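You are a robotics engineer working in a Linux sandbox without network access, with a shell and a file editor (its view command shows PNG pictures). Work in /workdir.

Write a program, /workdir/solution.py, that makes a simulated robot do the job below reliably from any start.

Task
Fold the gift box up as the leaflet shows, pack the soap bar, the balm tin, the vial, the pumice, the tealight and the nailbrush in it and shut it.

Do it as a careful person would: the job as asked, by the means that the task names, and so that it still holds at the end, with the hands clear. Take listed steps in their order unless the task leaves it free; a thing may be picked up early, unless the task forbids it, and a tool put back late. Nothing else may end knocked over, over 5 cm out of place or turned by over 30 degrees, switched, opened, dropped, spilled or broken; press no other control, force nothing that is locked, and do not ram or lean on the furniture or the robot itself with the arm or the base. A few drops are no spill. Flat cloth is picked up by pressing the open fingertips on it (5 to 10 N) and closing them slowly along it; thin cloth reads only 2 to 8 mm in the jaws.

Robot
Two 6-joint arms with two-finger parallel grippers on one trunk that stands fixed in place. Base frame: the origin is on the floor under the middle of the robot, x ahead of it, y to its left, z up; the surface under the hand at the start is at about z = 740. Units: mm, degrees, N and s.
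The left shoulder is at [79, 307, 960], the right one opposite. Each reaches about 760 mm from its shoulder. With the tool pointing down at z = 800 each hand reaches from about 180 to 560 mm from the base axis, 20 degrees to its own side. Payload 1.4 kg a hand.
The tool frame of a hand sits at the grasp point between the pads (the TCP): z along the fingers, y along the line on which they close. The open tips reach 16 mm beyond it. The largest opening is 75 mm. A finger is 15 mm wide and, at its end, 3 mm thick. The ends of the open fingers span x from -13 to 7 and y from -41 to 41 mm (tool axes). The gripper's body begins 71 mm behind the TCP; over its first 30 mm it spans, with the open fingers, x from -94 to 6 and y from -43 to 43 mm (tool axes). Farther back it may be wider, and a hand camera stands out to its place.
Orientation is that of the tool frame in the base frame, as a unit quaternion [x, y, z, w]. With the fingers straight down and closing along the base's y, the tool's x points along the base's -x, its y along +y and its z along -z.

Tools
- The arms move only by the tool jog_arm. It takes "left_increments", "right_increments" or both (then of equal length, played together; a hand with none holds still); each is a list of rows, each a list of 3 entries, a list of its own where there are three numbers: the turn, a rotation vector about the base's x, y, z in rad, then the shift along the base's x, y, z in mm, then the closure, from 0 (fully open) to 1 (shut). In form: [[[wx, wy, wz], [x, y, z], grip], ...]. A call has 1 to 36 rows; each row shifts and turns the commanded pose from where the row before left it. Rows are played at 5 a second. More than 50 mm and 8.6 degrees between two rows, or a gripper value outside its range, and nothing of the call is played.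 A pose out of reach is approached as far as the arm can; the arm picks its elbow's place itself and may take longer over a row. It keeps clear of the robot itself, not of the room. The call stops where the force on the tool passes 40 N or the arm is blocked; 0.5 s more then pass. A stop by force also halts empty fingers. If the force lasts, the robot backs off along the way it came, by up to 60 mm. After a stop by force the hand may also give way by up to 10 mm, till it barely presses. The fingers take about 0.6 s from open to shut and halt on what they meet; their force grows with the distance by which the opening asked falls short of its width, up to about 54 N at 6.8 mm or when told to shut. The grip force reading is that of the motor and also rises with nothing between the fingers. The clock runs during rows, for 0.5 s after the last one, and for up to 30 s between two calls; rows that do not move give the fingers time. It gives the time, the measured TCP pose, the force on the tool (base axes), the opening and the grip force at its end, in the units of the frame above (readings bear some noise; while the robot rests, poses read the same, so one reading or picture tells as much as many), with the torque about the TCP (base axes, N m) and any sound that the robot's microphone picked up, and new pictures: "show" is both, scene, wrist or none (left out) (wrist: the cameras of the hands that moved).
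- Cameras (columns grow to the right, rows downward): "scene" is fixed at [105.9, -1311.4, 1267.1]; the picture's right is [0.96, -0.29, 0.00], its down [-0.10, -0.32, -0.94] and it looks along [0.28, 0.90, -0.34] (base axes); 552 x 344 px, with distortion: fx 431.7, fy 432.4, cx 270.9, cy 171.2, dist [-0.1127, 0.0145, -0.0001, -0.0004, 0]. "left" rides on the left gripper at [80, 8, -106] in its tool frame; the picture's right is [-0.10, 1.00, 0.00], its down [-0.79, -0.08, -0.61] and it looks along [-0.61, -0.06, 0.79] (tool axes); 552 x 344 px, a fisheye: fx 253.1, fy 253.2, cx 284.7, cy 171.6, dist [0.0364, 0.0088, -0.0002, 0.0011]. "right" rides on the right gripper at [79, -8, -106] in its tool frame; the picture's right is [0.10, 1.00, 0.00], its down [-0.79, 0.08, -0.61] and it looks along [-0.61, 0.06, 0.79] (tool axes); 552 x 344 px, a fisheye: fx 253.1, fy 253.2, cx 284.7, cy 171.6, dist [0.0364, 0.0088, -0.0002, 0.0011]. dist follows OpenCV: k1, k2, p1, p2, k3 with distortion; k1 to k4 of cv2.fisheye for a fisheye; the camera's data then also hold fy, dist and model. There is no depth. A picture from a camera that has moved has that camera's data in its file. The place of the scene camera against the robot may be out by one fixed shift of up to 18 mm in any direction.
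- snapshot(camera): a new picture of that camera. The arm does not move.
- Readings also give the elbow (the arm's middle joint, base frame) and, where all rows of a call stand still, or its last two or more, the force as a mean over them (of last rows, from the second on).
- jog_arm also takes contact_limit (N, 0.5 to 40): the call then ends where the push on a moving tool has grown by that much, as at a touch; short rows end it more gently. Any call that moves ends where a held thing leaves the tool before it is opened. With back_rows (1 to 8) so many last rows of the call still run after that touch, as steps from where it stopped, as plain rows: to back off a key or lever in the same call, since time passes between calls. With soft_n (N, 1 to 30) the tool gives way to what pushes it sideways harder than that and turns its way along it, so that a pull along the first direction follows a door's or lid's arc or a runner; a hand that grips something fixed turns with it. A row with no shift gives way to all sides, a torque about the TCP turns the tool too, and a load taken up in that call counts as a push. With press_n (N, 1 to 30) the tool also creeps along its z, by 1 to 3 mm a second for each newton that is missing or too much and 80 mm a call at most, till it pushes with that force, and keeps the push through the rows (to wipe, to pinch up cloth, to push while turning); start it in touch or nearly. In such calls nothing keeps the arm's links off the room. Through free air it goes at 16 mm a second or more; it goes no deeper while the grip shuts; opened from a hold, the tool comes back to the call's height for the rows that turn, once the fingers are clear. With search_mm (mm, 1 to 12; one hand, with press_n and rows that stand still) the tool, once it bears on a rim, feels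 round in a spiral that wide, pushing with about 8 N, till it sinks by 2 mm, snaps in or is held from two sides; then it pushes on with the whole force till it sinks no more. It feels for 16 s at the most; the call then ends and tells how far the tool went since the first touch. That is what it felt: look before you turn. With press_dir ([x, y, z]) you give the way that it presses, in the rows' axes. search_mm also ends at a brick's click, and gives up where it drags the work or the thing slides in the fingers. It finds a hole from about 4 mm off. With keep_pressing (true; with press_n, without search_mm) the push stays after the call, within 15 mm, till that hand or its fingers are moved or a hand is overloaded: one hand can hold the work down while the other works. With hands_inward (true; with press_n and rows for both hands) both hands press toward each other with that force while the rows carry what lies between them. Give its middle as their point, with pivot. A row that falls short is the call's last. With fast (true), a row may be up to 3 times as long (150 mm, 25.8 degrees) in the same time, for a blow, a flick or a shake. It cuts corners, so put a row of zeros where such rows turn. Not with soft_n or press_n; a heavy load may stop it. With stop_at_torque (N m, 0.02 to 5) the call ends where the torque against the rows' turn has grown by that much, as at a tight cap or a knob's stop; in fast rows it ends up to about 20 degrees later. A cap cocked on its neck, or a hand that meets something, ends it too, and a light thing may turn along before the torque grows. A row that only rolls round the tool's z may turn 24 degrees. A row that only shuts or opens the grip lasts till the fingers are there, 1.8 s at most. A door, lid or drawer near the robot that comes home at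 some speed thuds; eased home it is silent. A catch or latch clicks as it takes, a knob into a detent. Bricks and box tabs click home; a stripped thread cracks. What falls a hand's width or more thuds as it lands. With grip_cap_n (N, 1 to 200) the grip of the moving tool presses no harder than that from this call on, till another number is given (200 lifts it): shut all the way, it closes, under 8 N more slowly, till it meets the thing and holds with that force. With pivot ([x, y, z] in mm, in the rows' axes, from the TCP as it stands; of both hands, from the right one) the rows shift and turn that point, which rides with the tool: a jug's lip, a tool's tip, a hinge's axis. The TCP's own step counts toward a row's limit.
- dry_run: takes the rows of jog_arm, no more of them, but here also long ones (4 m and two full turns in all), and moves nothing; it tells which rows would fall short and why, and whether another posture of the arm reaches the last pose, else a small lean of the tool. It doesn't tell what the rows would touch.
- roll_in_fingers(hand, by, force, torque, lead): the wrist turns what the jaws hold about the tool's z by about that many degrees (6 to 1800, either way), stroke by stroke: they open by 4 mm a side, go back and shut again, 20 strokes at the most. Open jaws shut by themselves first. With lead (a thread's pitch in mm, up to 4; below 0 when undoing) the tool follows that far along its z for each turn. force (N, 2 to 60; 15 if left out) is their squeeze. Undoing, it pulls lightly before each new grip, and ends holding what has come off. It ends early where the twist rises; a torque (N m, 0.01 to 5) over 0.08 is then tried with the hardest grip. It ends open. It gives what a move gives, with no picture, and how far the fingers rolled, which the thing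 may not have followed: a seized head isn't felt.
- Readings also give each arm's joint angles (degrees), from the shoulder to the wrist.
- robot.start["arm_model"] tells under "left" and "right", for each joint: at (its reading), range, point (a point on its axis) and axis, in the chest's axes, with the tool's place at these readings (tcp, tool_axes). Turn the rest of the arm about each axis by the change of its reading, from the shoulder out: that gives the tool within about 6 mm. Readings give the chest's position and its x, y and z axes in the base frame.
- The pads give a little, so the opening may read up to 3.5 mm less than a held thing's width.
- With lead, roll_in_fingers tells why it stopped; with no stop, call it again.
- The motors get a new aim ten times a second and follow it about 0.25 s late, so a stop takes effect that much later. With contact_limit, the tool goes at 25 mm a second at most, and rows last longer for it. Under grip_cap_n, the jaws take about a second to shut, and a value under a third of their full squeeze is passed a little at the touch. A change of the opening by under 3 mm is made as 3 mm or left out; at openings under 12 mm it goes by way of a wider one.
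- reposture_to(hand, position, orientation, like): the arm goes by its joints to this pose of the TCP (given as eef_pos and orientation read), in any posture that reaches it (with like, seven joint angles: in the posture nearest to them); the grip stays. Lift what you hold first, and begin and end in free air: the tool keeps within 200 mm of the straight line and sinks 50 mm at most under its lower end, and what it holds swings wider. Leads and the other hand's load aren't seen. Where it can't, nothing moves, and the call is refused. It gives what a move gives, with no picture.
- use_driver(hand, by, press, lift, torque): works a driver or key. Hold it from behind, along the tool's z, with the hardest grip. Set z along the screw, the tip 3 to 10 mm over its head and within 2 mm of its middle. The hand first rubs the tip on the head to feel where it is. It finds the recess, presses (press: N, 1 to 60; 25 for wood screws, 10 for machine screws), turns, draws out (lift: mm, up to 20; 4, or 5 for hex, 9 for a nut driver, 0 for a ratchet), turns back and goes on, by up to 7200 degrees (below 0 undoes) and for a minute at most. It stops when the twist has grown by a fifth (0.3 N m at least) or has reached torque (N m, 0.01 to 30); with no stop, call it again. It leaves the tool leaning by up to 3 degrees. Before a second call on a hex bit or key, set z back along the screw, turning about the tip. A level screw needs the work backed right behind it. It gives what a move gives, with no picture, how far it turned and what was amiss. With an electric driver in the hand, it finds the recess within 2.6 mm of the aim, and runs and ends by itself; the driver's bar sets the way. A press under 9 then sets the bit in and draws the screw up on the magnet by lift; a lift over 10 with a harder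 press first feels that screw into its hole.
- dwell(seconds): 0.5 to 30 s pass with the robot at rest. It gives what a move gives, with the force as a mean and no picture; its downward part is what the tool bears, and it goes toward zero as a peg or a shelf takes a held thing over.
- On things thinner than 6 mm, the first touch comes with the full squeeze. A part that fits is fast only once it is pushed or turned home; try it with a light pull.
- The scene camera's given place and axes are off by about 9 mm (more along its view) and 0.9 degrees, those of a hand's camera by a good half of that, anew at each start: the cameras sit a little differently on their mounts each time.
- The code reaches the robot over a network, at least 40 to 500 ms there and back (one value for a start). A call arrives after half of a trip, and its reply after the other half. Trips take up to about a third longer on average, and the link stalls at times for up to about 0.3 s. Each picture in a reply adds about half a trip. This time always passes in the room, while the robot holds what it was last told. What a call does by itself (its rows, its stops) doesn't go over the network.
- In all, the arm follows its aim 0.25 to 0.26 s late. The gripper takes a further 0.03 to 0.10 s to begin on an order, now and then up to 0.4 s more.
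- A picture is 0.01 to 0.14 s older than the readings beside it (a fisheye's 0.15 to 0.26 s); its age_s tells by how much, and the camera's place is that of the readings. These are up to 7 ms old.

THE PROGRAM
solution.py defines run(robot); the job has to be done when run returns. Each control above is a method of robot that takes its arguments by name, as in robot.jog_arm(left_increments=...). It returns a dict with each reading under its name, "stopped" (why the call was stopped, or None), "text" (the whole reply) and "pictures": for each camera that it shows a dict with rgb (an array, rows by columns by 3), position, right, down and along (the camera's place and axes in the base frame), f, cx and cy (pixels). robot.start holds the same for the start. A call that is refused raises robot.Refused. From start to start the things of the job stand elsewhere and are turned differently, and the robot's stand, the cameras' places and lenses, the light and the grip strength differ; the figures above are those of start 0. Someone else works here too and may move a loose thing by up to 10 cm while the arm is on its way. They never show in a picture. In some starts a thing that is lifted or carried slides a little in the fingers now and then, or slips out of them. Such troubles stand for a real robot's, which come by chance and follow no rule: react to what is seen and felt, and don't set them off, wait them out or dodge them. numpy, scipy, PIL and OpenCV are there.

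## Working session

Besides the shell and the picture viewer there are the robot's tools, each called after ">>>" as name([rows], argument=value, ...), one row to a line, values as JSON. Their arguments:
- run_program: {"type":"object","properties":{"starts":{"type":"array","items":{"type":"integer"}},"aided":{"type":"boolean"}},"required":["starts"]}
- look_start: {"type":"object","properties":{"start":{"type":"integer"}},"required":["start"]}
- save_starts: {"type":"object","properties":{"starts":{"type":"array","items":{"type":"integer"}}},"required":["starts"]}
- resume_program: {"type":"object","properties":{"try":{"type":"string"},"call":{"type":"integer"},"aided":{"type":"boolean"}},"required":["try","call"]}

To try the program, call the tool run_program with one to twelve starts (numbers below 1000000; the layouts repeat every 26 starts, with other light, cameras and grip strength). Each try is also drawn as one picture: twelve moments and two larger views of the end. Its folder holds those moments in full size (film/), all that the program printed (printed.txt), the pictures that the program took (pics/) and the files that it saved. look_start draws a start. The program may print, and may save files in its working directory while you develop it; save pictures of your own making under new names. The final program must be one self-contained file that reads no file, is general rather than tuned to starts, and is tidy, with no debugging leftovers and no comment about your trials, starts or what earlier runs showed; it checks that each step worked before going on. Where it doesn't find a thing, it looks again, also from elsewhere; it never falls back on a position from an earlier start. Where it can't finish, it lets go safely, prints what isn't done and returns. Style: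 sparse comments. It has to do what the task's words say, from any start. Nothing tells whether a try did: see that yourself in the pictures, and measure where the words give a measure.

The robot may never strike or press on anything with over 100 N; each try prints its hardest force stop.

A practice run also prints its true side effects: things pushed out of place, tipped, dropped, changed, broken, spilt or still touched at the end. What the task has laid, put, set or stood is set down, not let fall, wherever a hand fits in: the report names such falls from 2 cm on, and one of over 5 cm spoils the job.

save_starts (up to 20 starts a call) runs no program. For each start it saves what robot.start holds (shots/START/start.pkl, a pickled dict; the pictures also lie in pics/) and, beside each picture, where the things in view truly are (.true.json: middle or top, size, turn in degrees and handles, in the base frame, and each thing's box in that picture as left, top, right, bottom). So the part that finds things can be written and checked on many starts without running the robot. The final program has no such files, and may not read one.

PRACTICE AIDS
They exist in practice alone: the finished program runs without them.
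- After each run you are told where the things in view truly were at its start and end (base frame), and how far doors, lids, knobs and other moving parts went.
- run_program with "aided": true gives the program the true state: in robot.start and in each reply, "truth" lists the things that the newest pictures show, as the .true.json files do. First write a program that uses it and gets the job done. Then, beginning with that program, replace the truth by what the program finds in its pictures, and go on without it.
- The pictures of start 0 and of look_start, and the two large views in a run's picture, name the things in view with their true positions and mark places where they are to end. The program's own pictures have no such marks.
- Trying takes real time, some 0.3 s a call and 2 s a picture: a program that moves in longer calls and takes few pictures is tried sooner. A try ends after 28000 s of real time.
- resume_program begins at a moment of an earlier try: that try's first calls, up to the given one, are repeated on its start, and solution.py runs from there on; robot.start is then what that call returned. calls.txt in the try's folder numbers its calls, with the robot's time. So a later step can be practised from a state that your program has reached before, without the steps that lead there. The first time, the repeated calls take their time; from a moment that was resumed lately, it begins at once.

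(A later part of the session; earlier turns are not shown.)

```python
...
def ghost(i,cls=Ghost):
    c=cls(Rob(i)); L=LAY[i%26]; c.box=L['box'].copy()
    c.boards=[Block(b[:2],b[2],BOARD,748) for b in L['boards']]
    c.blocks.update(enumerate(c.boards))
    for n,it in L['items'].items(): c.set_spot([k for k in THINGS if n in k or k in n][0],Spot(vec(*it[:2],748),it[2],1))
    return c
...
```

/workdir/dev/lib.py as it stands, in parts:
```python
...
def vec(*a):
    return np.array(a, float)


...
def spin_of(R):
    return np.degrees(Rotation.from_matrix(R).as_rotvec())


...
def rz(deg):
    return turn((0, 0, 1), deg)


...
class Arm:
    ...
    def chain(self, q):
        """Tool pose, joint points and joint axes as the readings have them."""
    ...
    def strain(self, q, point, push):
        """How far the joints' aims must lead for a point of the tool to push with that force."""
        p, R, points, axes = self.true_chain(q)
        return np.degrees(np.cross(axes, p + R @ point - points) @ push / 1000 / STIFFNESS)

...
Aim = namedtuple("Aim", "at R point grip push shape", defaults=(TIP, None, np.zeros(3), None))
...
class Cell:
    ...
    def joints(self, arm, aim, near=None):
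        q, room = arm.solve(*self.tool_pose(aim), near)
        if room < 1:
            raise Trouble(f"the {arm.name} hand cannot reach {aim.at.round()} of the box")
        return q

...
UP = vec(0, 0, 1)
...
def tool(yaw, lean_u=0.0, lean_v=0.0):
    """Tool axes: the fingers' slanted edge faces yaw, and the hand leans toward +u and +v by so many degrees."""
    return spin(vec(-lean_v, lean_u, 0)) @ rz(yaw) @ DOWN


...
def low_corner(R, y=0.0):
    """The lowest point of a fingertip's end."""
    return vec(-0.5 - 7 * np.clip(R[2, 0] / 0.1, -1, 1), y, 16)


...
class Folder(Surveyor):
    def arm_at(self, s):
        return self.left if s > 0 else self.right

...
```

```bash
cd /workdir && grep -h "out of reach\|stopped" runs/053_start*/log.txt | cut -c1-260; cat > dev/g9.py <<'E'
from ghost import *
np.set_printoptions(precision=0)
for i in (1,9,13,5,3,7):
    c=ghost(i)
    for s in (-1,1):
        arm=c.arm_at(s); o=vec(0,s,0)
        for lean in (-5,-15):
            R=tool(0,lean,s*12); a=Aim(o*155.8,R,low_corner(R,s*25),push=-16*o-3*UP)
            try: q=c.joints(arm,a)
            except Trouble: continue
            lead=arm.strain(q,a.point,rz(c.box[2])@a.push); p0,R0=arm.chain(q)[:2]; p1,R1=arm.chain(q+lead)[:2]
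            print(i,c.box[2].round(),s,lean,'q',q,'lead',lead,'mm',np.linalg.norm(p1-p0).round(),'deg',np.linalg.norm(spin_of(R1@R0.T)).round()); break
E
cd dev; python g9.py; cat e4.py e5.py | cut -c1-200; grep -h "pried\|squeezed" ../runs/0[012]*/printed.txt | cut -c1-150 | head -20
```

```text
   >> 47 left hand out of reach, approached as far as the arm can: row 4 (row 4: the arm would meet the robot's body; short by 7.0 mm and 1.0 degrees)
   >> 59 stopped in row 5 (left hand): the force on the tool passed its limit at 51 N (the readings are from after the stop); the commanded pose is now the measured one
   >> 62 right hand out of reach, approached as far as the arm can: row 6 (row 6: the arm would meet the robot's body; short by 9.0 mm and 2.0 degrees)
right hand out of reach, approached as far as the arm can: row 9 (row 9: the arm would meet the robot's body; short by 8.0 mm and 0.0 degrees)
1 -7.0 -1 -5 q [ 13.  29. 124.  18.  80.  20.] lead [  3.  -0.  -1.  -8. -15.   4.] mm 76.0 deg 18.0
1 -7.0 1 -5 q [ 28.  42. 101.  28.  81.  22.] lead [  4.  -0.  -1.  -9. -15.   4.] mm 84.0 deg 18.0
9 -9.0 -1 -5 q [ -9.  21. 137.  17.  78.   0.] lead [  3.   0.   0.  -0. -17.   4.] mm 61.0 deg 17.0
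9 -9.0 1 -5 q [44. 47. 90. 32. 83. 36.] lead [  4.  -1.  -2. -14. -13.   4.] mm 101.0 deg 21.0
13 29.0 -1 -15 q [20. 64. 57. 46. 76. -7.] lead [  6.   1.   1.   4. -17.   5.] mm 104.0 deg 19.0
13 29.0 1 -5 q [ 17.  35. 114.  19.  85.  46.] lead [  3.  -1.  -3. -17. -10.   4.] mm 112.0 deg 24.0
5 -32.0 -1 -5 q [ 22.  21. 137.   9.  87.  54.] lead [  2.  -1.  -4. -19.  -9.   4.] mm 124.0 deg 26.0
5 -32.0 1 -5 q [26. 59. 67. 50. 77. -6.] lead [  5.   1.   1.   2. -17.   4.] mm 91.0 deg 18.0
3 22.0 -1 -5 q [27. 45. 93. 35. 79.  6.] lead [  4.   1.  -0.  -3. -16.   4.] mm 79.0 deg 17.0
3 22.0 1 -5 q [ 20.  20. 140.   9.  84.  42.] lead [  2.  -1.  -3. -16. -11.   4.] mm 106.0 deg 23.0
7 -22.0 -1 -5 q [ 36.  24. 133.  10.  88.  59.] lead [  1.  -2.  -4. -20.  -7.   4.] mm 131.0 deg 27.0
7 -22.0 1 -5 q [ 17.  39. 106.  32.  78.  -5.] lead [  4.   1.   1.   2. -17.   4.] mm 76.0 deg 18.0
def run(robot):
    c = setup(robot, Folder)
    c.note = lambda arm, b: print(arm.name, np.array(b[1]), np.array(b[2]), round(b[0]))
    c.fold_side(-1); c.peek(); c.tell('done')
    c.fold_side(1); c.peek(); c.tell('done')
    c.unhold(); L, R = c.left, c.right
    c.park(L); c.park(R)
    def both(du, w, g): return {a: [Aim(vec(du, a.side * 110, w), tool(0, -10), TIP, g)] for a in (L, R)}
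    for a, aims in both(0, 75, closure(45)).items(): c.travel(a, aims[0])
    for k in (both(0, 25, None), both(0, 25, 1.0), both(35, 26, None), both(35, 25, closure(30)), both(35, 75, None)):
        c.run({a: c.sweep(a, aims, 8) for a, aims in k.items()}, rest=4); c.tell('shift', R)
    c.peek()
    for s in (1, -1):
        for e in (-s, s): c.fold_ear(s, e); c.peek(); c.tell('done')
        c.right_side(s); c.peek(); c.tell('done')
    dump(c, 'ears')
    c.raise_front(c.right); c.peek(); dump(c, 'front')
    c.play({R: []}, rest=1, show='both')
import re
def limit(c, R1, p1, d, n=35, grip=1.0):
    arm = c.right; p0, R0 = arm.sent
    rows = [[np.radians(spin_of(R1 @ R0.T)).tolist(), (p1 - p0).tolist(), grip]] + [[[0, 0, 0], list(map(float, d)), grip]] * n
    t = c.robot.robot.dry_run(right_increments=rows)['text']
    m = re.search(r'\(row (\d+): ([^;]*); short by ([\d.]+)', t)
    if not m: return None
    k = int(m.group(1)); p = p1 + (k - 1) * vec(*d) - unit(vec(*d)) * float(m.group(3))
    return p, R1, k, m.group(2), grip, t
def run(robot):
    c = setup(robot, Folder); c.blocks = {'trunk': TRUNK}
    c.travel(c.right, Aim(vec(-20, -90, 120), tool(40), TIP, 1.0))
    rng = np.random.default_rng(1); out = []; t0 = time.time()
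    for k in range(700):
        yaw = rng.uniform(-75, 165); lu, lv = (0, 0) if k % 3 == 0 else (rng.uniform(-45, 12), rng.uniform(-20, 15))
        y = rng.uniform(-290, -40); z = rng.uniform(757, 860); R = tool(yaw, lu, lv)
        if c.right.solve(vec(360, y, z), R, chain=c.right.chain)[1] < 1: continue
        r = limit(c, R, vec(360, y, z), (-6, 0, 0), grip=float(k % 5 > 0))
        out.append((yaw, lu, lv, y, z, r))
    pickle.dump(out, open('probe.pkl', 'wb')); print(len(out), time.time() - t0)
squeezed t16 r tip[  -1.2 -150.9    0.8] lag[-1.2  4.8  0.3] P[ 0.3 14.8 -1.1] box[362. -56.  -7.] 
pried t22 r tip[  -1.3 -139.    32.3] lag[-1.3  5.5  0.4] P[-0.1 15.2 -4.2] box[363. -55.  -7.] sideR=39.6
squeezed t54 l tip[  0.2 149.3   1.6] lag[ 0.2 -6.5  1.1] P[  0.1 -14.6  -0.8] box[363. -55.  -7.] sideR=77.0
pried t60 l tip[ 1.6 63.4 44. ] lag[  1.6 -81.1  12.1] P[ 0.2 -0.1  1.9] box[363. -55.  -7.] sideR=77.0 sideL=8.8
squeezed t16 r tip[  -4.8 -151.1    0.7] lag[-4.7  4.7  0.2] P[ 0.7 14.9 -3.5] box[362. -56.  -7.] 
pried t21 r tip[  -5.  -141.7   29.5] lag[-5.   3.6 -1.4] P[ 0.5 15.7 -4.3] box[362. -56.  -7.] sideR=35.7
squeezed t53 l tip[ -2.7 149.2   0.8] lag[-2.7 -6.6  0.3] P[  0.5 -14.3  -3. ] box[363. -56.  -7.] sideR=80.3 fearR=-0.8
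pried t58 l tip[ -2.5 143.5  21.9] lag[-2.5 -1.8 -9. ] P[  0.  -15.4  -1.3] box[363. -56.  -7.] sideL=24.4 sideR=80.3 fearR=-0.8
squeezed t223 r tip[-167.2  -93.1    0.2] lag[13.3 -5.1 -0.3] P[ 8.1  1.5 -1.2] box[404. -55.  -1.] sideL=78.6 fearR=64.6 bearL=59.9 front=0.3 fearL=1
pried t229 r tip[-95.3 -63.8  72.5] lag[65.4 24.2 10.9] P[ 0.1  0.1 -0.6] box[405. -55.  -1.] sideL=63.1 fearR=44.5 bearL=59.9 fearL=18.0 front=0.6 si
squeezed t17 r tip[-3,-151,1] lag[-3,4,0] P[0.6,14.9,-3.4] box[362. -56.  -7.] 
pried t21 r tip[-4,-140,31] lag[-4,5,0] P[0.4,15.5,-4.8] sideR=38
squeezed t54 l tip[-1,149,1] lag[-1,-7,0] P[0.3,-14.4,-2.8] box[363. -56.  -7.] sideR=86 fearR=-15
pried t58 l tip[-1,140,28] lag[-1,-5,-3] P[-0.1,-15.1,-3.1] sideL=33
```

```bash
cd /workdir && for r in runs/00[4-9]_* runs/01[0-6]_*; do echo "== $r: $(grep -h -o 'self.pry(.*\|squeeze=[0-9]*' $r/solution.py | head -2 | tr '\n' ' ' | cut -c1-160)"; done; head -40 runs/007_start1/printed.txt | cut -c1-170
```

```text
== runs/004_start16: 
== runs/005_start0: 
== runs/006_start1: 
== runs/007_start1: 
== runs/008_start1: 
== runs/009_start1: 
== runs/010_start1: 
== runs/011_start1: 
== runs/012_start1: 
== runs/013_start1: 
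== runs/014_start1: 
== runs/015_start1: 
== runs/016_start1: 
right 0.0004044916105957765 [148.4  74.   60.   14.   88.   93.4]
[] [-0.6  2.9  2.   0.6  0.1  0.5]
left 0.0007953287359336854 [143.   94.   60.3  74.9  66.4  83.5]
[] [ 0.7  0.7  4.1 -0.2 -0.1  0.5]
right 0.0026191941387255975 [146.5  72.8  57.9  13.1  88.  111.5]
[] [-0.4  1.   1.1  0.6 -0.1 -0.4]
right 0.0026191941387255975 [146.5  72.8  57.9  13.1  88.  111.5]
[] [ 0.2  1.2  0.1  0.2 -0.1 -0.2]
right 0.004060126860017932 [139.9  82.4  74.   19.6  88.   41.1]
[] [ 0.8 -0.1 -2.2 -0.1  0.4 -0.5]
right 0.004060126860017932 [139.9  82.4  74.   19.6  88.   41.1]
[] [-0.3  0.1 -2.6 -0.1  0.3 -0.3]
right 6.278156170374215e-05 [151.9  85.   78.2  21.2  88.   26.9]
[] [-0.9  1.4 -2.  -0.2  0.3  0.4]
```

```bash
cd /workdir && for r in runs/01[0-9]_* runs/02[0-5]_*; do echo "== $r: $(grep -h -o 'pry(arm.*\|squeeze *=.*' $r/solution.py | head -2 | tr '\n' ' ' | cut -c1-160)"; done; tail -28 runs/009_start1/solution.py | cut -c1-200;  head -30 runs/009_start1/printed.txt | cut -c1-190
```

```text
== runs/010_start1: 
== runs/011_start1: 
== runs/012_start1: 
== runs/013_start1: 
== runs/014_start1: 
== runs/015_start1: 
== runs/016_start1: 
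== runs/017_start1: pry(arm, *pose(lean), hinge, out, 49.4, 16, 6, 70) 
== runs/018_start1: pry(arm, *pose(lean), hinge, out, 49.4, 16, 6, 70) 
== runs/019_start1: pry(arm, *pose(lean), hinge, out, 49.4, 16, 6, 70) 
== runs/020_start1: pry(arm, *pose(lean), hinge, out, 49.4, 16, 6, 38, 70) pry(arm, *self.front_pose(arm, -8, lean_v, 75, True), vec(-76.6, v, 0.5), out, 103.9, 11, 3.5, 36, 70) 
== runs/021_start1: pry(arm, *pose(lean), hinge, out, 49.4, 16, 6, 38, 70) 
== runs/022_start1: pry(arm, *pose(lean), hinge, out, 49.4, 16, 6, 38, 70) 
== runs/023_start1: pry(arm, *pose(lean), hinge, out, 49.4, 16, 6, 38, 70) 
== runs/024_start1: pry(arm, *pose(lean), hinge, out, 49.4, 16, 6, 38, 70) 
== runs/025_start1: pry(arm, *pose(lean), hinge, out, 49.4, 16, 6, 38, 70) 
    return cell


def setup(robot):
    cell = Cell(Spy(robot))
    cell.box, cell.left.errors, cell.right.errors, cell.cover = pickle.load(open('/workdir/dev/cal1.pkl', 'rb'))
    return cell
def P(cell, p, R, pt=TIP):
    return cell.to_world(vec(*p) - R @ pt, R)
def run(robot):
    c = setup(robot); L, R = c.left, c.right
    RL = tool(-20, 0, 15); RR = tool(0, 0, -20)
    c.play({L: c.swing(L, L.solve(*P(c, (0, 25, 60), RL))[0], 1), R: c.swing(R, R.solve(*P(c, (0, -168, 60), RR))[0], 1)}, rest=1); tell(c, 'above', L, R)
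    c.play({L: c.sweep(L, [P(c, (0, 25, 12), RL)], 15), R: c.sweep(R, [P(c, (0, -168, 10), RR)], 15)}, rest=1, show='both'); tell(c, 'low', L, R)
    c.settle(L, R); tell(c, 'settled', L, R)
    c.play({L: c.sweep(L, [P(c, (0, 25, -12), RL)], 5), R: c.sweep(R, [P(c, (0, -168, -2), RR)], 3)}, rest=1); tell(c, 'down', L, R)
    for v in (-162, -158, -155, -152):
        c.play({R: c.sweep(R, [P(c, (0, v, -1), RR)], 2)}, rest=1); tell(c, f'in {v}', R)
    r = 45.6
    for a in (4, 8, 14, 22, 32, 45, 60):
        c.play({R: c.sweep(R, [P(c, (0, -106.4 - r * cos(a), -1 + r * sin(a)), RR)], 3)}, rest=1, show='wrist' if a in (14, 45) else None); tell(c, f'arc {a}', R)
    for a, r in ((70, 42), (80, 40), (90, 38)):
        c.play({R: c.sweep(R, [P(c, (0, -106.4 - r * cos(a), -1 + r * sin(a)), RR)], 3)}, rest=1); tell(c, f'arc {a}', R)
    for v, w in ((-160, 30), (-90, 35), (-150, 35), (-80, 30), (-150, 35), (-73, 22), (-150, 35)):
        c.play({R: c.sweep(R, [P(c, (0, v, w), RR)], 6)}, rest=1, show='both' if v == -73 else None); tell(c, f'to {v} {w}', R)
    c.take(c.robot.dwell(seconds=10)); tell(c, 'dwell', L)
    c.play({R: c.sweep(R, [P(c, (-30, -150, 100), RR)], 20)}, rest=2, show='both')
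    pickle.dump(c.robot.log, open('log.pkl', 'wb'))
above t4 l tip[-0.8 25.6 60.2] lag[-0.4  0.5  0.3] F[-1.7  1.  -0.1] r tip[  -1.1 -167.3   60. ] lag[-0.5  0.8  0. ] F[-0.1 -0.3 -0.3] box[-3.7 -1.7 -0.3] 
low t5 l tip[-2.1 25.1 10.9] lag[-1.6 -0.  -1.1] F[-0.   0.4  2.3] r tip[  -1.3 -167.7   10.6] lag[-0.8  0.3  0.6] F[ 0.5 -0.3  0.1] box[-3.7 -1.7 -0.3] 
settled t8 l tip[-0.6 25.2 11.6] lag[-0.1 -0.  -0.4] F[-3.5  2.  -0.2] r tip[   0.4 -167.4    9. ] lag[ 0.9  0.6 -1. ] F[-1.9 -0.5  0.7] box[-3.7 -1.7 -0.3] 
down t10 l tip[ 1.8 23.2  2.3] lag[ 2.2 -1.9 14.3] F[-1.5  1.5  6.2] r tip[   1.3 -167.3    0.2] lag[1.7 0.7 2.2] F[ 0.7 -0.7  2.8] box[-3.7 -1.7 -0.3] 
in -162 t11 r tip[  -0.  -163.1    0.5] lag[ 0.5 -1.   1.5] F[-1.7 -1.4  1.3] box[-3.7 -1.7 -0.3] 
in -158 t12 r tip[   0.7 -160.1    0.5] lag[ 1.2 -2.1  1.5] F[-0.9 -0.9  1.2] box[-3.7 -1.7 -0.3] 
in -155 t14 r tip[   1.1 -158.1    0.2] lag[ 1.6 -3.1  1.2] F[-0.7 -2.4  2.8] box[-3.7 -1.7 -0.3] 
in -152 t15 r tip[   1.  -158.     0.3] lag[ 1.4 -6.   1.3] F[-1.9 -3.5  3.1] box[-3.7 -1.7 -0.3] 
arc 4 t16 r tip[   0.1 -157.9    0.7] lag[ 0.6 -5.8 -1.4] F[ 0.9 -2.7 -0.1] box[-3.7 -1.7 -0.3] 
arc 8 t17 r tip[  -1.7 -155.6    3.2] lag[-1.1 -3.7 -2.1] F[ 0.  -0.2 -0.3] box[-3.7 -1.7 -0.3] 
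arc 14 t18 r tip[  -0.1 -154.7    8.8] lag[ 0.5 -3.8 -1.2] F[ 0.3  0.7 -3.6] box[-3.7 -1.7 -0.3] 
arc 22 t20 r tip[   1.4 -151.6   14.5] lag[ 1.8 -2.7 -1.5] F[ 0.9 -1.1 -2.4] box[-3.7 -1.7 -0.3] 
arc 32 t21 r tip[   1.2 -147.2   21.7] lag[ 1.7 -2.  -1.4] F[ 0.6 -0.3 -0.3] box[-3.7 -1.7 -0.3] 
arc 45 t23 r tip[   0.4 -141.6   29.1] lag[ 0.8 -2.7 -2.1] F[ 0.2 -0.5 -1.3] box[-3.7 -1.7 -0.3] 
arc 60 t24 r tip[   0.6 -132.4   36.8] lag[ 1.1 -3.  -1.6] F[-0.8 -0.4 -1. ] box[-3.7 -1.7 -0.3] 
arc 70 t26 r tip[   0.3 -123.    38.4] lag[ 0.7 -2.2 -0. ] F[-0.2  0.5 -0.8] box[-3.7 -1.7 -0.3] 
arc 80 t27 r tip[   1.4 -115.4   38.4] lag[ 1.9 -2.  -0. ] F[-0.9 -0.   0.9] box[-3.7 -1.7 -0.3] 
arc 90 t28 r tip[   1.2 -107.1   36.1] lag[ 1.7 -0.6 -0.8] F[-1.5 -0.2  0. ] box[-3.7 -1.7 -0.3] 
to -160 30 t31 r tip[  -0.6 -159.4   30.5] lag[0.  0.7 0.5] F[ 0.7  0.8 -0.1] box[-3.7 -1.7 -0.3] 
to -90 35 t34 r tip[  0.6 -88.5  35.7] lag[1.2 1.3 0.6] F[-1.3  0.1  0. ] box[-3.7 -1.7 -0.3] 
to -150 35 t37 r tip[  -0.9 -149.1   33.8] lag[-0.3  1.  -1.2] F[ 2.9 -0.3 -0.9] box[-3.7 -1.7 -0.3] 
to -80 30 t40 r tip[  0.4 -78.4  31.4] lag[1.1 1.4 1.3] F[-1.8 -0.9  0.1] box[-3.7 -1.7 -0.3] 
to -150 35 t44 r tip[  -0.4 -149.7   33.8] lag[ 0.2  0.3 -1.2] F[ 0.5  0.6 -2.4] box[-3.7 -1.7 -0.3] 
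to -73 22 t47 r tip[  0.2 -71.6  22.7] lag[0.8 1.2 0.6] F[-1.9 -1.3  0.8] box[-3.7 -1.7 -0.3] 
to -150 35 t51 r tip[  -0.5 -149.3   34.7] lag[ 0.1  0.7 -0.3] F[ 0.8  0.4 -1.4] box[-3.7 -1.7 -0.3] 
dwell t61 l tip[ 1.3 22.3  2.2] lag[ 1.8 -2.7 14.2] F[-1.2  1.3  6.8] box[-3.7 -1.7 -0.3] 
```

```bash
cd /workdir; ls; wc -l src/*.py dev/devtools.py; cat src/a_geom.py src/b_arm.py src/c_box.py
```

```text
dev
pics
runs
shots
solution.py
src
start0
tmp
   108 src/a_geom.py
   107 src/b_arm.py
    78 src/c_box.py
   248 src/d_see.py
   172 src/e_cell.py
   378 src/f_moves.py
   142 src/g_look.py
   170 src/g_survey.py
   472 src/h_fold.py
   131 src/i_pack.py
   114 src/j_job.py
    12 src/z_run.py
   135 dev/devtools.py
  2267 total
from collections import namedtuple
from copy import copy
from functools import lru_cache, partial
from itertools import chain, islice

import cv2
import numpy as np
from scipy import ndimage
from scipy.spatial.distance import cdist
from scipy.spatial.transform import Rotation

# ---------------------------------------------------------------- geometry

TABLE = 740.0
DOWN = np.diag([-1.0, 1.0, -1.0])
HANDS = ("left", "right")


class Trouble(Exception):
    """A step that could not be done."""


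def vec(*a):
    return np.array(a, float)


def unit(v):
    return v / (np.linalg.norm(v, axis=-1, keepdims=True) + 1e-12)


def skew(a):
    return np.array([[0, -a[2], a[1]], [a[2], 0, -a[0]], [-a[1], a[0], 0]])


def turn(axis, deg):
    k, t = skew(axis), np.radians(deg)
    return np.eye(3) + np.sin(t) * k + (1 - np.cos(t)) * k @ k


def spin(v):
    """Rotation matrix of a rotation vector in degrees."""
    n = np.linalg.norm(v)
    return turn(v / n, n) if n > 1e-9 else np.eye(3)


def spin_of(R):
    return np.degrees(Rotation.from_matrix(R).as_rotvec())


def rx(deg):
    return turn((1, 0, 0), deg)


def ry(deg):
    return turn((0, 1, 0), deg)


def rz(deg):
    return turn((0, 0, 1), deg)


def sin(deg):
    return np.sin(np.radians(deg))


def cos(deg):
    return np.cos(np.radians(deg))


def heading(v):
    return np.degrees(np.arctan2(v[1], v[0]))


def wrap(deg, period=360):
    return (deg + period / 2) % period - period / 2


def slopes(f, x, step=1e-3):
    y = f(x)
    return np.array([(f(x + step * e) - y) / step for e in np.eye(len(x))]).T


def sample(img, uv):
    return ndimage.map_coordinates(img, [uv[..., 1], uv[..., 0]], order=1, mode="nearest")


class Picture:
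    """A hand camera's picture with its fisheye lens; points are given in the camera's axes."""

    def __init__(self, data, rgb, white):
        self.rgb, self.white = rgb, white
        self.k = np.asarray(data["dist"], float)
        self.f = vec(data["f"], data["fy"])
        self.c = vec(data["cx"], data["cy"])
        self.size = vec(*self.rgb.shape[1::-1])

    def stretch(self, t):
        k = self.k
        return 1 + t ** 2 * (k[0] + t ** 2 * (k[1] + t ** 2 * (k[2] + t ** 2 * k[3])))

    def pixels(self, X):
        r = np.hypot(X[..., 0], X[..., 1]) + 1e-9
        t = np.arctan2(r, X[..., 2])
        return X[..., :2] * (t * self.stretch(t) / r)[..., None] * self.f + self.c

    def holds(self, uv, rim=4):
        inside = np.all((uv > rim) & (uv < self.size - 1 - rim), axis=-1)
        return inside & (np.linalg.norm(uv - self.c, axis=-1) < 285 - rim)


# ---------------------------------------------------------------- arms

WORK = vec(380, 0, TABLE)
# What differs between an arm's readings and its true pose: joint zeros, sag of the wrist,
# turn and shift of its foot, turn and shift of its camera.
ARM_SPREAD = np.r_[0.5, 1.2, 1.2, 3.5, 1.5, 3.0, 0.1, 0.2, [0.9] * 3, [9.0] * 3, [0.4] * 3, [6.0] * 3]
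BACKLASH = vec(0.1, 0, 0, 0, 0.07, 0.04)
FRICTION = vec(0.15, 0.3, 0.25, 0.25, 0.28, 0.2)
STIFFNESS = vec(80, 80, 80, 10, 10, 10)


class Arm:
    def __init__(self, name, start):
        model, chest = start["arm_model"][name], np.array(start["chest position"])
        self.name, self.side = name, 1 if name == "left" else -1
        self.used = [i for i, a in enumerate(model["axis"]) if np.linalg.norm(a) > 0.5]
        self.zero = np.array(model["at"])[self.used]
        self.low, self.high = np.array(model["range"])[self.used].T
        self.points = np.array(model["point"])[self.used] + chest
        self.axes = unit(np.array(model["axis"])[self.used])
        self.p0 = np.array(start[name + "_eef_pos"], float)
        self.R0 = Rotation.from_matrix(np.array(model["tool_axes"]).T).as_matrix()
        self.cross = [(skew(a), skew(a) @ skew(a)) for a in self.axes]
        along = unit(vec(-0.6093, -0.0596 * self.side, 0.7907))
        right = unit(np.cross(np.cross(along, vec(-0.0975 * self.side, 0.9952, 0)), along))
        self.mount = vec(79.7, 7.8 * self.side, -106.5), np.array([right, np.cross(along, right), along]).T
        self.errors = np.zeros(len(ARM_SPREAD))
        self.q, self.trend = self.zero.copy(), np.zeros(6)
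        self.goal, self.trim, self.bias = self.q.copy(), np.zeros(6), np.zeros(6)
        self.sent = self.chain(self.q)[:2]
        self.grip, self.width, self.exit, self.hold, self.load = 0.0, 75.0, [], None, np.zeros((0, 4))

    def chain(self, q):
        """Tool pose, joint points and joint axes as the readings have them."""
        R, t, points, axes = np.eye(3), np.zeros(3), np.zeros((6, 3)), np.zeros((6, 3))
        angles = np.radians(q - self.zero)
        for j, (k, kk) in enumerate(self.cross):
            points[j], axes[j] = R @ self.points[j] + t, R @ self.axes[j]
            R = R @ (np.eye(3) + np.sin(angles[j]) * k + (1 - np.cos(angles[j])) * kk)
            t = points[j] - R @ self.points[j]
        return R @ self.p0 + t, R @ self.R0, points, axes

    def true_chain(self, q, errors=None):
        e = self.errors if errors is None else errors
        p, R, points, axes = self.chain(q)
        lever = p + R @ (-40, 0, -100) - points[3:5]
        load = 0.011 * (lever[:, 0] * axes[3:5, 1] - lever[:, 1] * axes[3:5, 0])
        q = q + e[:6]
        q[3:5] += (0.2 + e[6:8]) * load
        p, R, points, axes = self.chain(q)
        Q = spin(e[8:11])
        shift = WORK - Q @ WORK + e[11:14]
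        return Q @ p + shift, Q @ R, points @ Q.T + shift, axes @ Q.T

    def pose(self, errors=None, q=None):
        return self.true_chain(self.q - BACKLASH * self.trend if q is None else q, errors)[:2]

    def camera_on_tool(self, e):
        return self.mount[0] + e[3:], spin(e[:3]) @ self.mount[1]

    def camera(self, errors=None, q=None):
        e = self.errors if errors is None else errors
        (p, R), (mp, mR) = self.pose(e, q), self.camera_on_tool(e[14:])
        return p + R @ mp, R @ mR

    def room(self, q):
        return min((q - self.low).min(), (self.high - q).min(), q[2] - 24, 65 - abs(q[4] - 90))

    def solve(self, p, R, q=None, chain=None):
        """Joint angles for a true pose and their least distance from a limit (below 0: no reach)."""
        if q is None:
            out = heading(p - self.points[0])
            roll = wrap(heading(-R[:, 0]) - out)
            q = vec(out * self.axes[0][2], 30, 95, 35, 90, 0)
            q[5] = np.clip(roll * np.sign(self.chain(q)[3][5, 2]), -110, 110)
        for _ in range(30):
            pp, RR, points, axes = (chain or self.true_chain)(q)
            miss = np.r_[p - pp, 3.5 * spin_of(R @ RR.T)]
            if miss @ miss < 0.01:
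                return q, self.room(q)
            J = np.vstack([np.radians(np.cross(axes, pp - points)).T, 3.5 * axes.T])
            step = J.T @ np.linalg.solve(J @ J.T + 0.01 * np.eye(6), miss)
            q = q + step * min(1, 25 / np.abs(step).max())
        return q, -100.0

    def strain(self, q, point, push):
        """How far the joints' aims must lead for a point of the tool to push with that force."""
        p, R, points, axes = self.true_chain(q)
        return np.degrees(np.cross(axes, p + R @ point - points) @ push / 1000 / STIFFNESS)

    def pushing(self, point):
        """The force that the joints' lag tells at a point of the tool."""
        p, R, points, axes = self.true_chain(self.q)
        torque = np.radians(self.goal + self.bias + self.trim - FRICTION * self.trend - self.q) * STIFFNESS
        weight = 1 / (FRICTION * STIFFNESS)
        return np.linalg.lstsq(weight[:, None] * np.cross(axes, p + R @ point - points) / 1000, weight * torque, rcond=None)[0]

    def read(self, reply):
        q = np.array(reply[self.name + "_joint angles"], float)[self.used]
        p, _, points, axes = self.chain(q)
        J = np.radians(np.cross(axes, p - points)).T
        q = q + J.T @ np.linalg.solve(J @ J.T + 25 * np.eye(3), np.array(reply[self.name + "_eef_pos"]) - p)
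        self.trend = np.clip(self.trend + (q - self.q) / 0.15, -1, 1)
        self.q, self.width = q, reply[self.name + "_grip_width"]
        self.force = np.array(reply.get(self.name + "_mean force", reply[self.name + "_contact_force"]), float)


# ---------------------------------------------------------------- the box
# Box frame: origin on the table under the middle of the floor, u toward the lid, v to the left.

CARD = 3.0


def mirrored(half):
    return half + [(u, -v) for u, v in half[::-1]]


def make_panels():
    """name: (parent, point on the crease, axis that folds it up, outline when flat)."""
    panels = {
        "floor": (None, (0, 0), (1, 0), mirrored([(-76.6, 106.4), (76.6, 106.4)])),
        "front": ("floor", (-76.6, 0), (0, 1), mirrored([(-125.7, 108.3), (-76.6, 108.3)])),
        "top": ("front", (-125.7, 0), (0, 1), mirrored([(-132.4, 104), (-125.7, 104)])),
        "inner": ("top", (-132.4, 0), (0, 1), mirrored(
            [(-180.5, 41), (-183.4, 43), (-183.4, 74), (-180.5, 76), (-180.5, 101.2), (-132.4, 104)])),
        "back": ("floor", (76.6, 0), (0, -1), mirrored([(76.6, 106.4), (126, 106.4)])),
        "lid": ("back", (126, 0), (0, -1), mirrored([(126, 101.7), (269.5, 101.7)])),
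        "flap": ("lid", (269.5, 0), (0, -1), mirrored([(269.5, 97.2), (310.7, 85)])),
    }
    for s, tag in ((1, "L"), (-1, "R")):
        for name, parent, point, axis, outline in (
            ("side", "floor", (0, 106.4), (s, 0), [(-73.2, 106.4), (-73.2, 155.8), (73.2, 155.8), (73.2, 106.4)]),
            ("fear", "side" + tag, (-73.2, 0), (0, 1),
             [(-133.6, 109.7), (-133.6, 144), (-113.7, 153.9), (-73.2, 153.9), (-73.2, 109.7)]),
            ("bear", "side" + tag, (73.2, 0), (0, -1),
             [(73.2, 109.7), (73.2, 153.8), (111, 153.8), (131, 143.7), (131, 109.7)]),
            ("wing", "lid", (0, 101.7), (s, 0),
             [(133.5, 101.7), (134.3, 107.4), (140.4, 118.7), (152.1, 128.6), (165.7, 136.7), (179, 142.9),
              (247.8, 142.9), (263.6, 101.7)]),
        ):
            panels[name + tag] = (parent, (point[0], s * point[1]), axis, [(u, s * v) for u, v in outline][::s])
    return {n: (p, vec(*pt, CARD / 2), vec(*ax, 0), np.array(o, float)) for n, (p, pt, ax, o) in panels.items()}


PANELS = make_panels()
CREASES = list(PANELS)[1:]
FLAT = dict.fromkeys(CREASES, 0.0)


def fold_frames(angles):
    """For each panel the (R, t) that takes its flat place to its folded one."""
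    return frames_at(*(angles[name] for name in CREASES))


@lru_cache(maxsize=256)
def frames_at(*angles):
    frames = {"floor": (np.eye(3), np.zeros(3))}
    for name, angle in zip(CREASES, angles):
        parent, point, axis, _ = PANELS[name]
        (R, t), Q = frames[parent], turn(axis, angle)
        frames[name] = R @ Q, t + R @ (point - Q @ point)
    return frames


def on_panel(angles, name, u, v, w=CARD / 2):
    R, t = fold_frames(angles)[name]
    return R @ vec(u, v, w) + t


def hull_lines(outline):
    hull = cv2.convexHull(outline.astype(np.float32))[:, 0].astype(float)
    along = unit(np.roll(hull, -1, 0) - hull)
    out = np.c_[along[:, 1], -along[:, 0]]
    return out, (hull * out).sum(1)


HULLS = {name: hull_lines(panel[3]) for name, panel in PANELS.items()}


def outside(name, uv):
    """How far flat points lie outside a panel's hull."""
    out, reach = HULLS[name]
    return (uv @ out.T - reach).max(-1)
```

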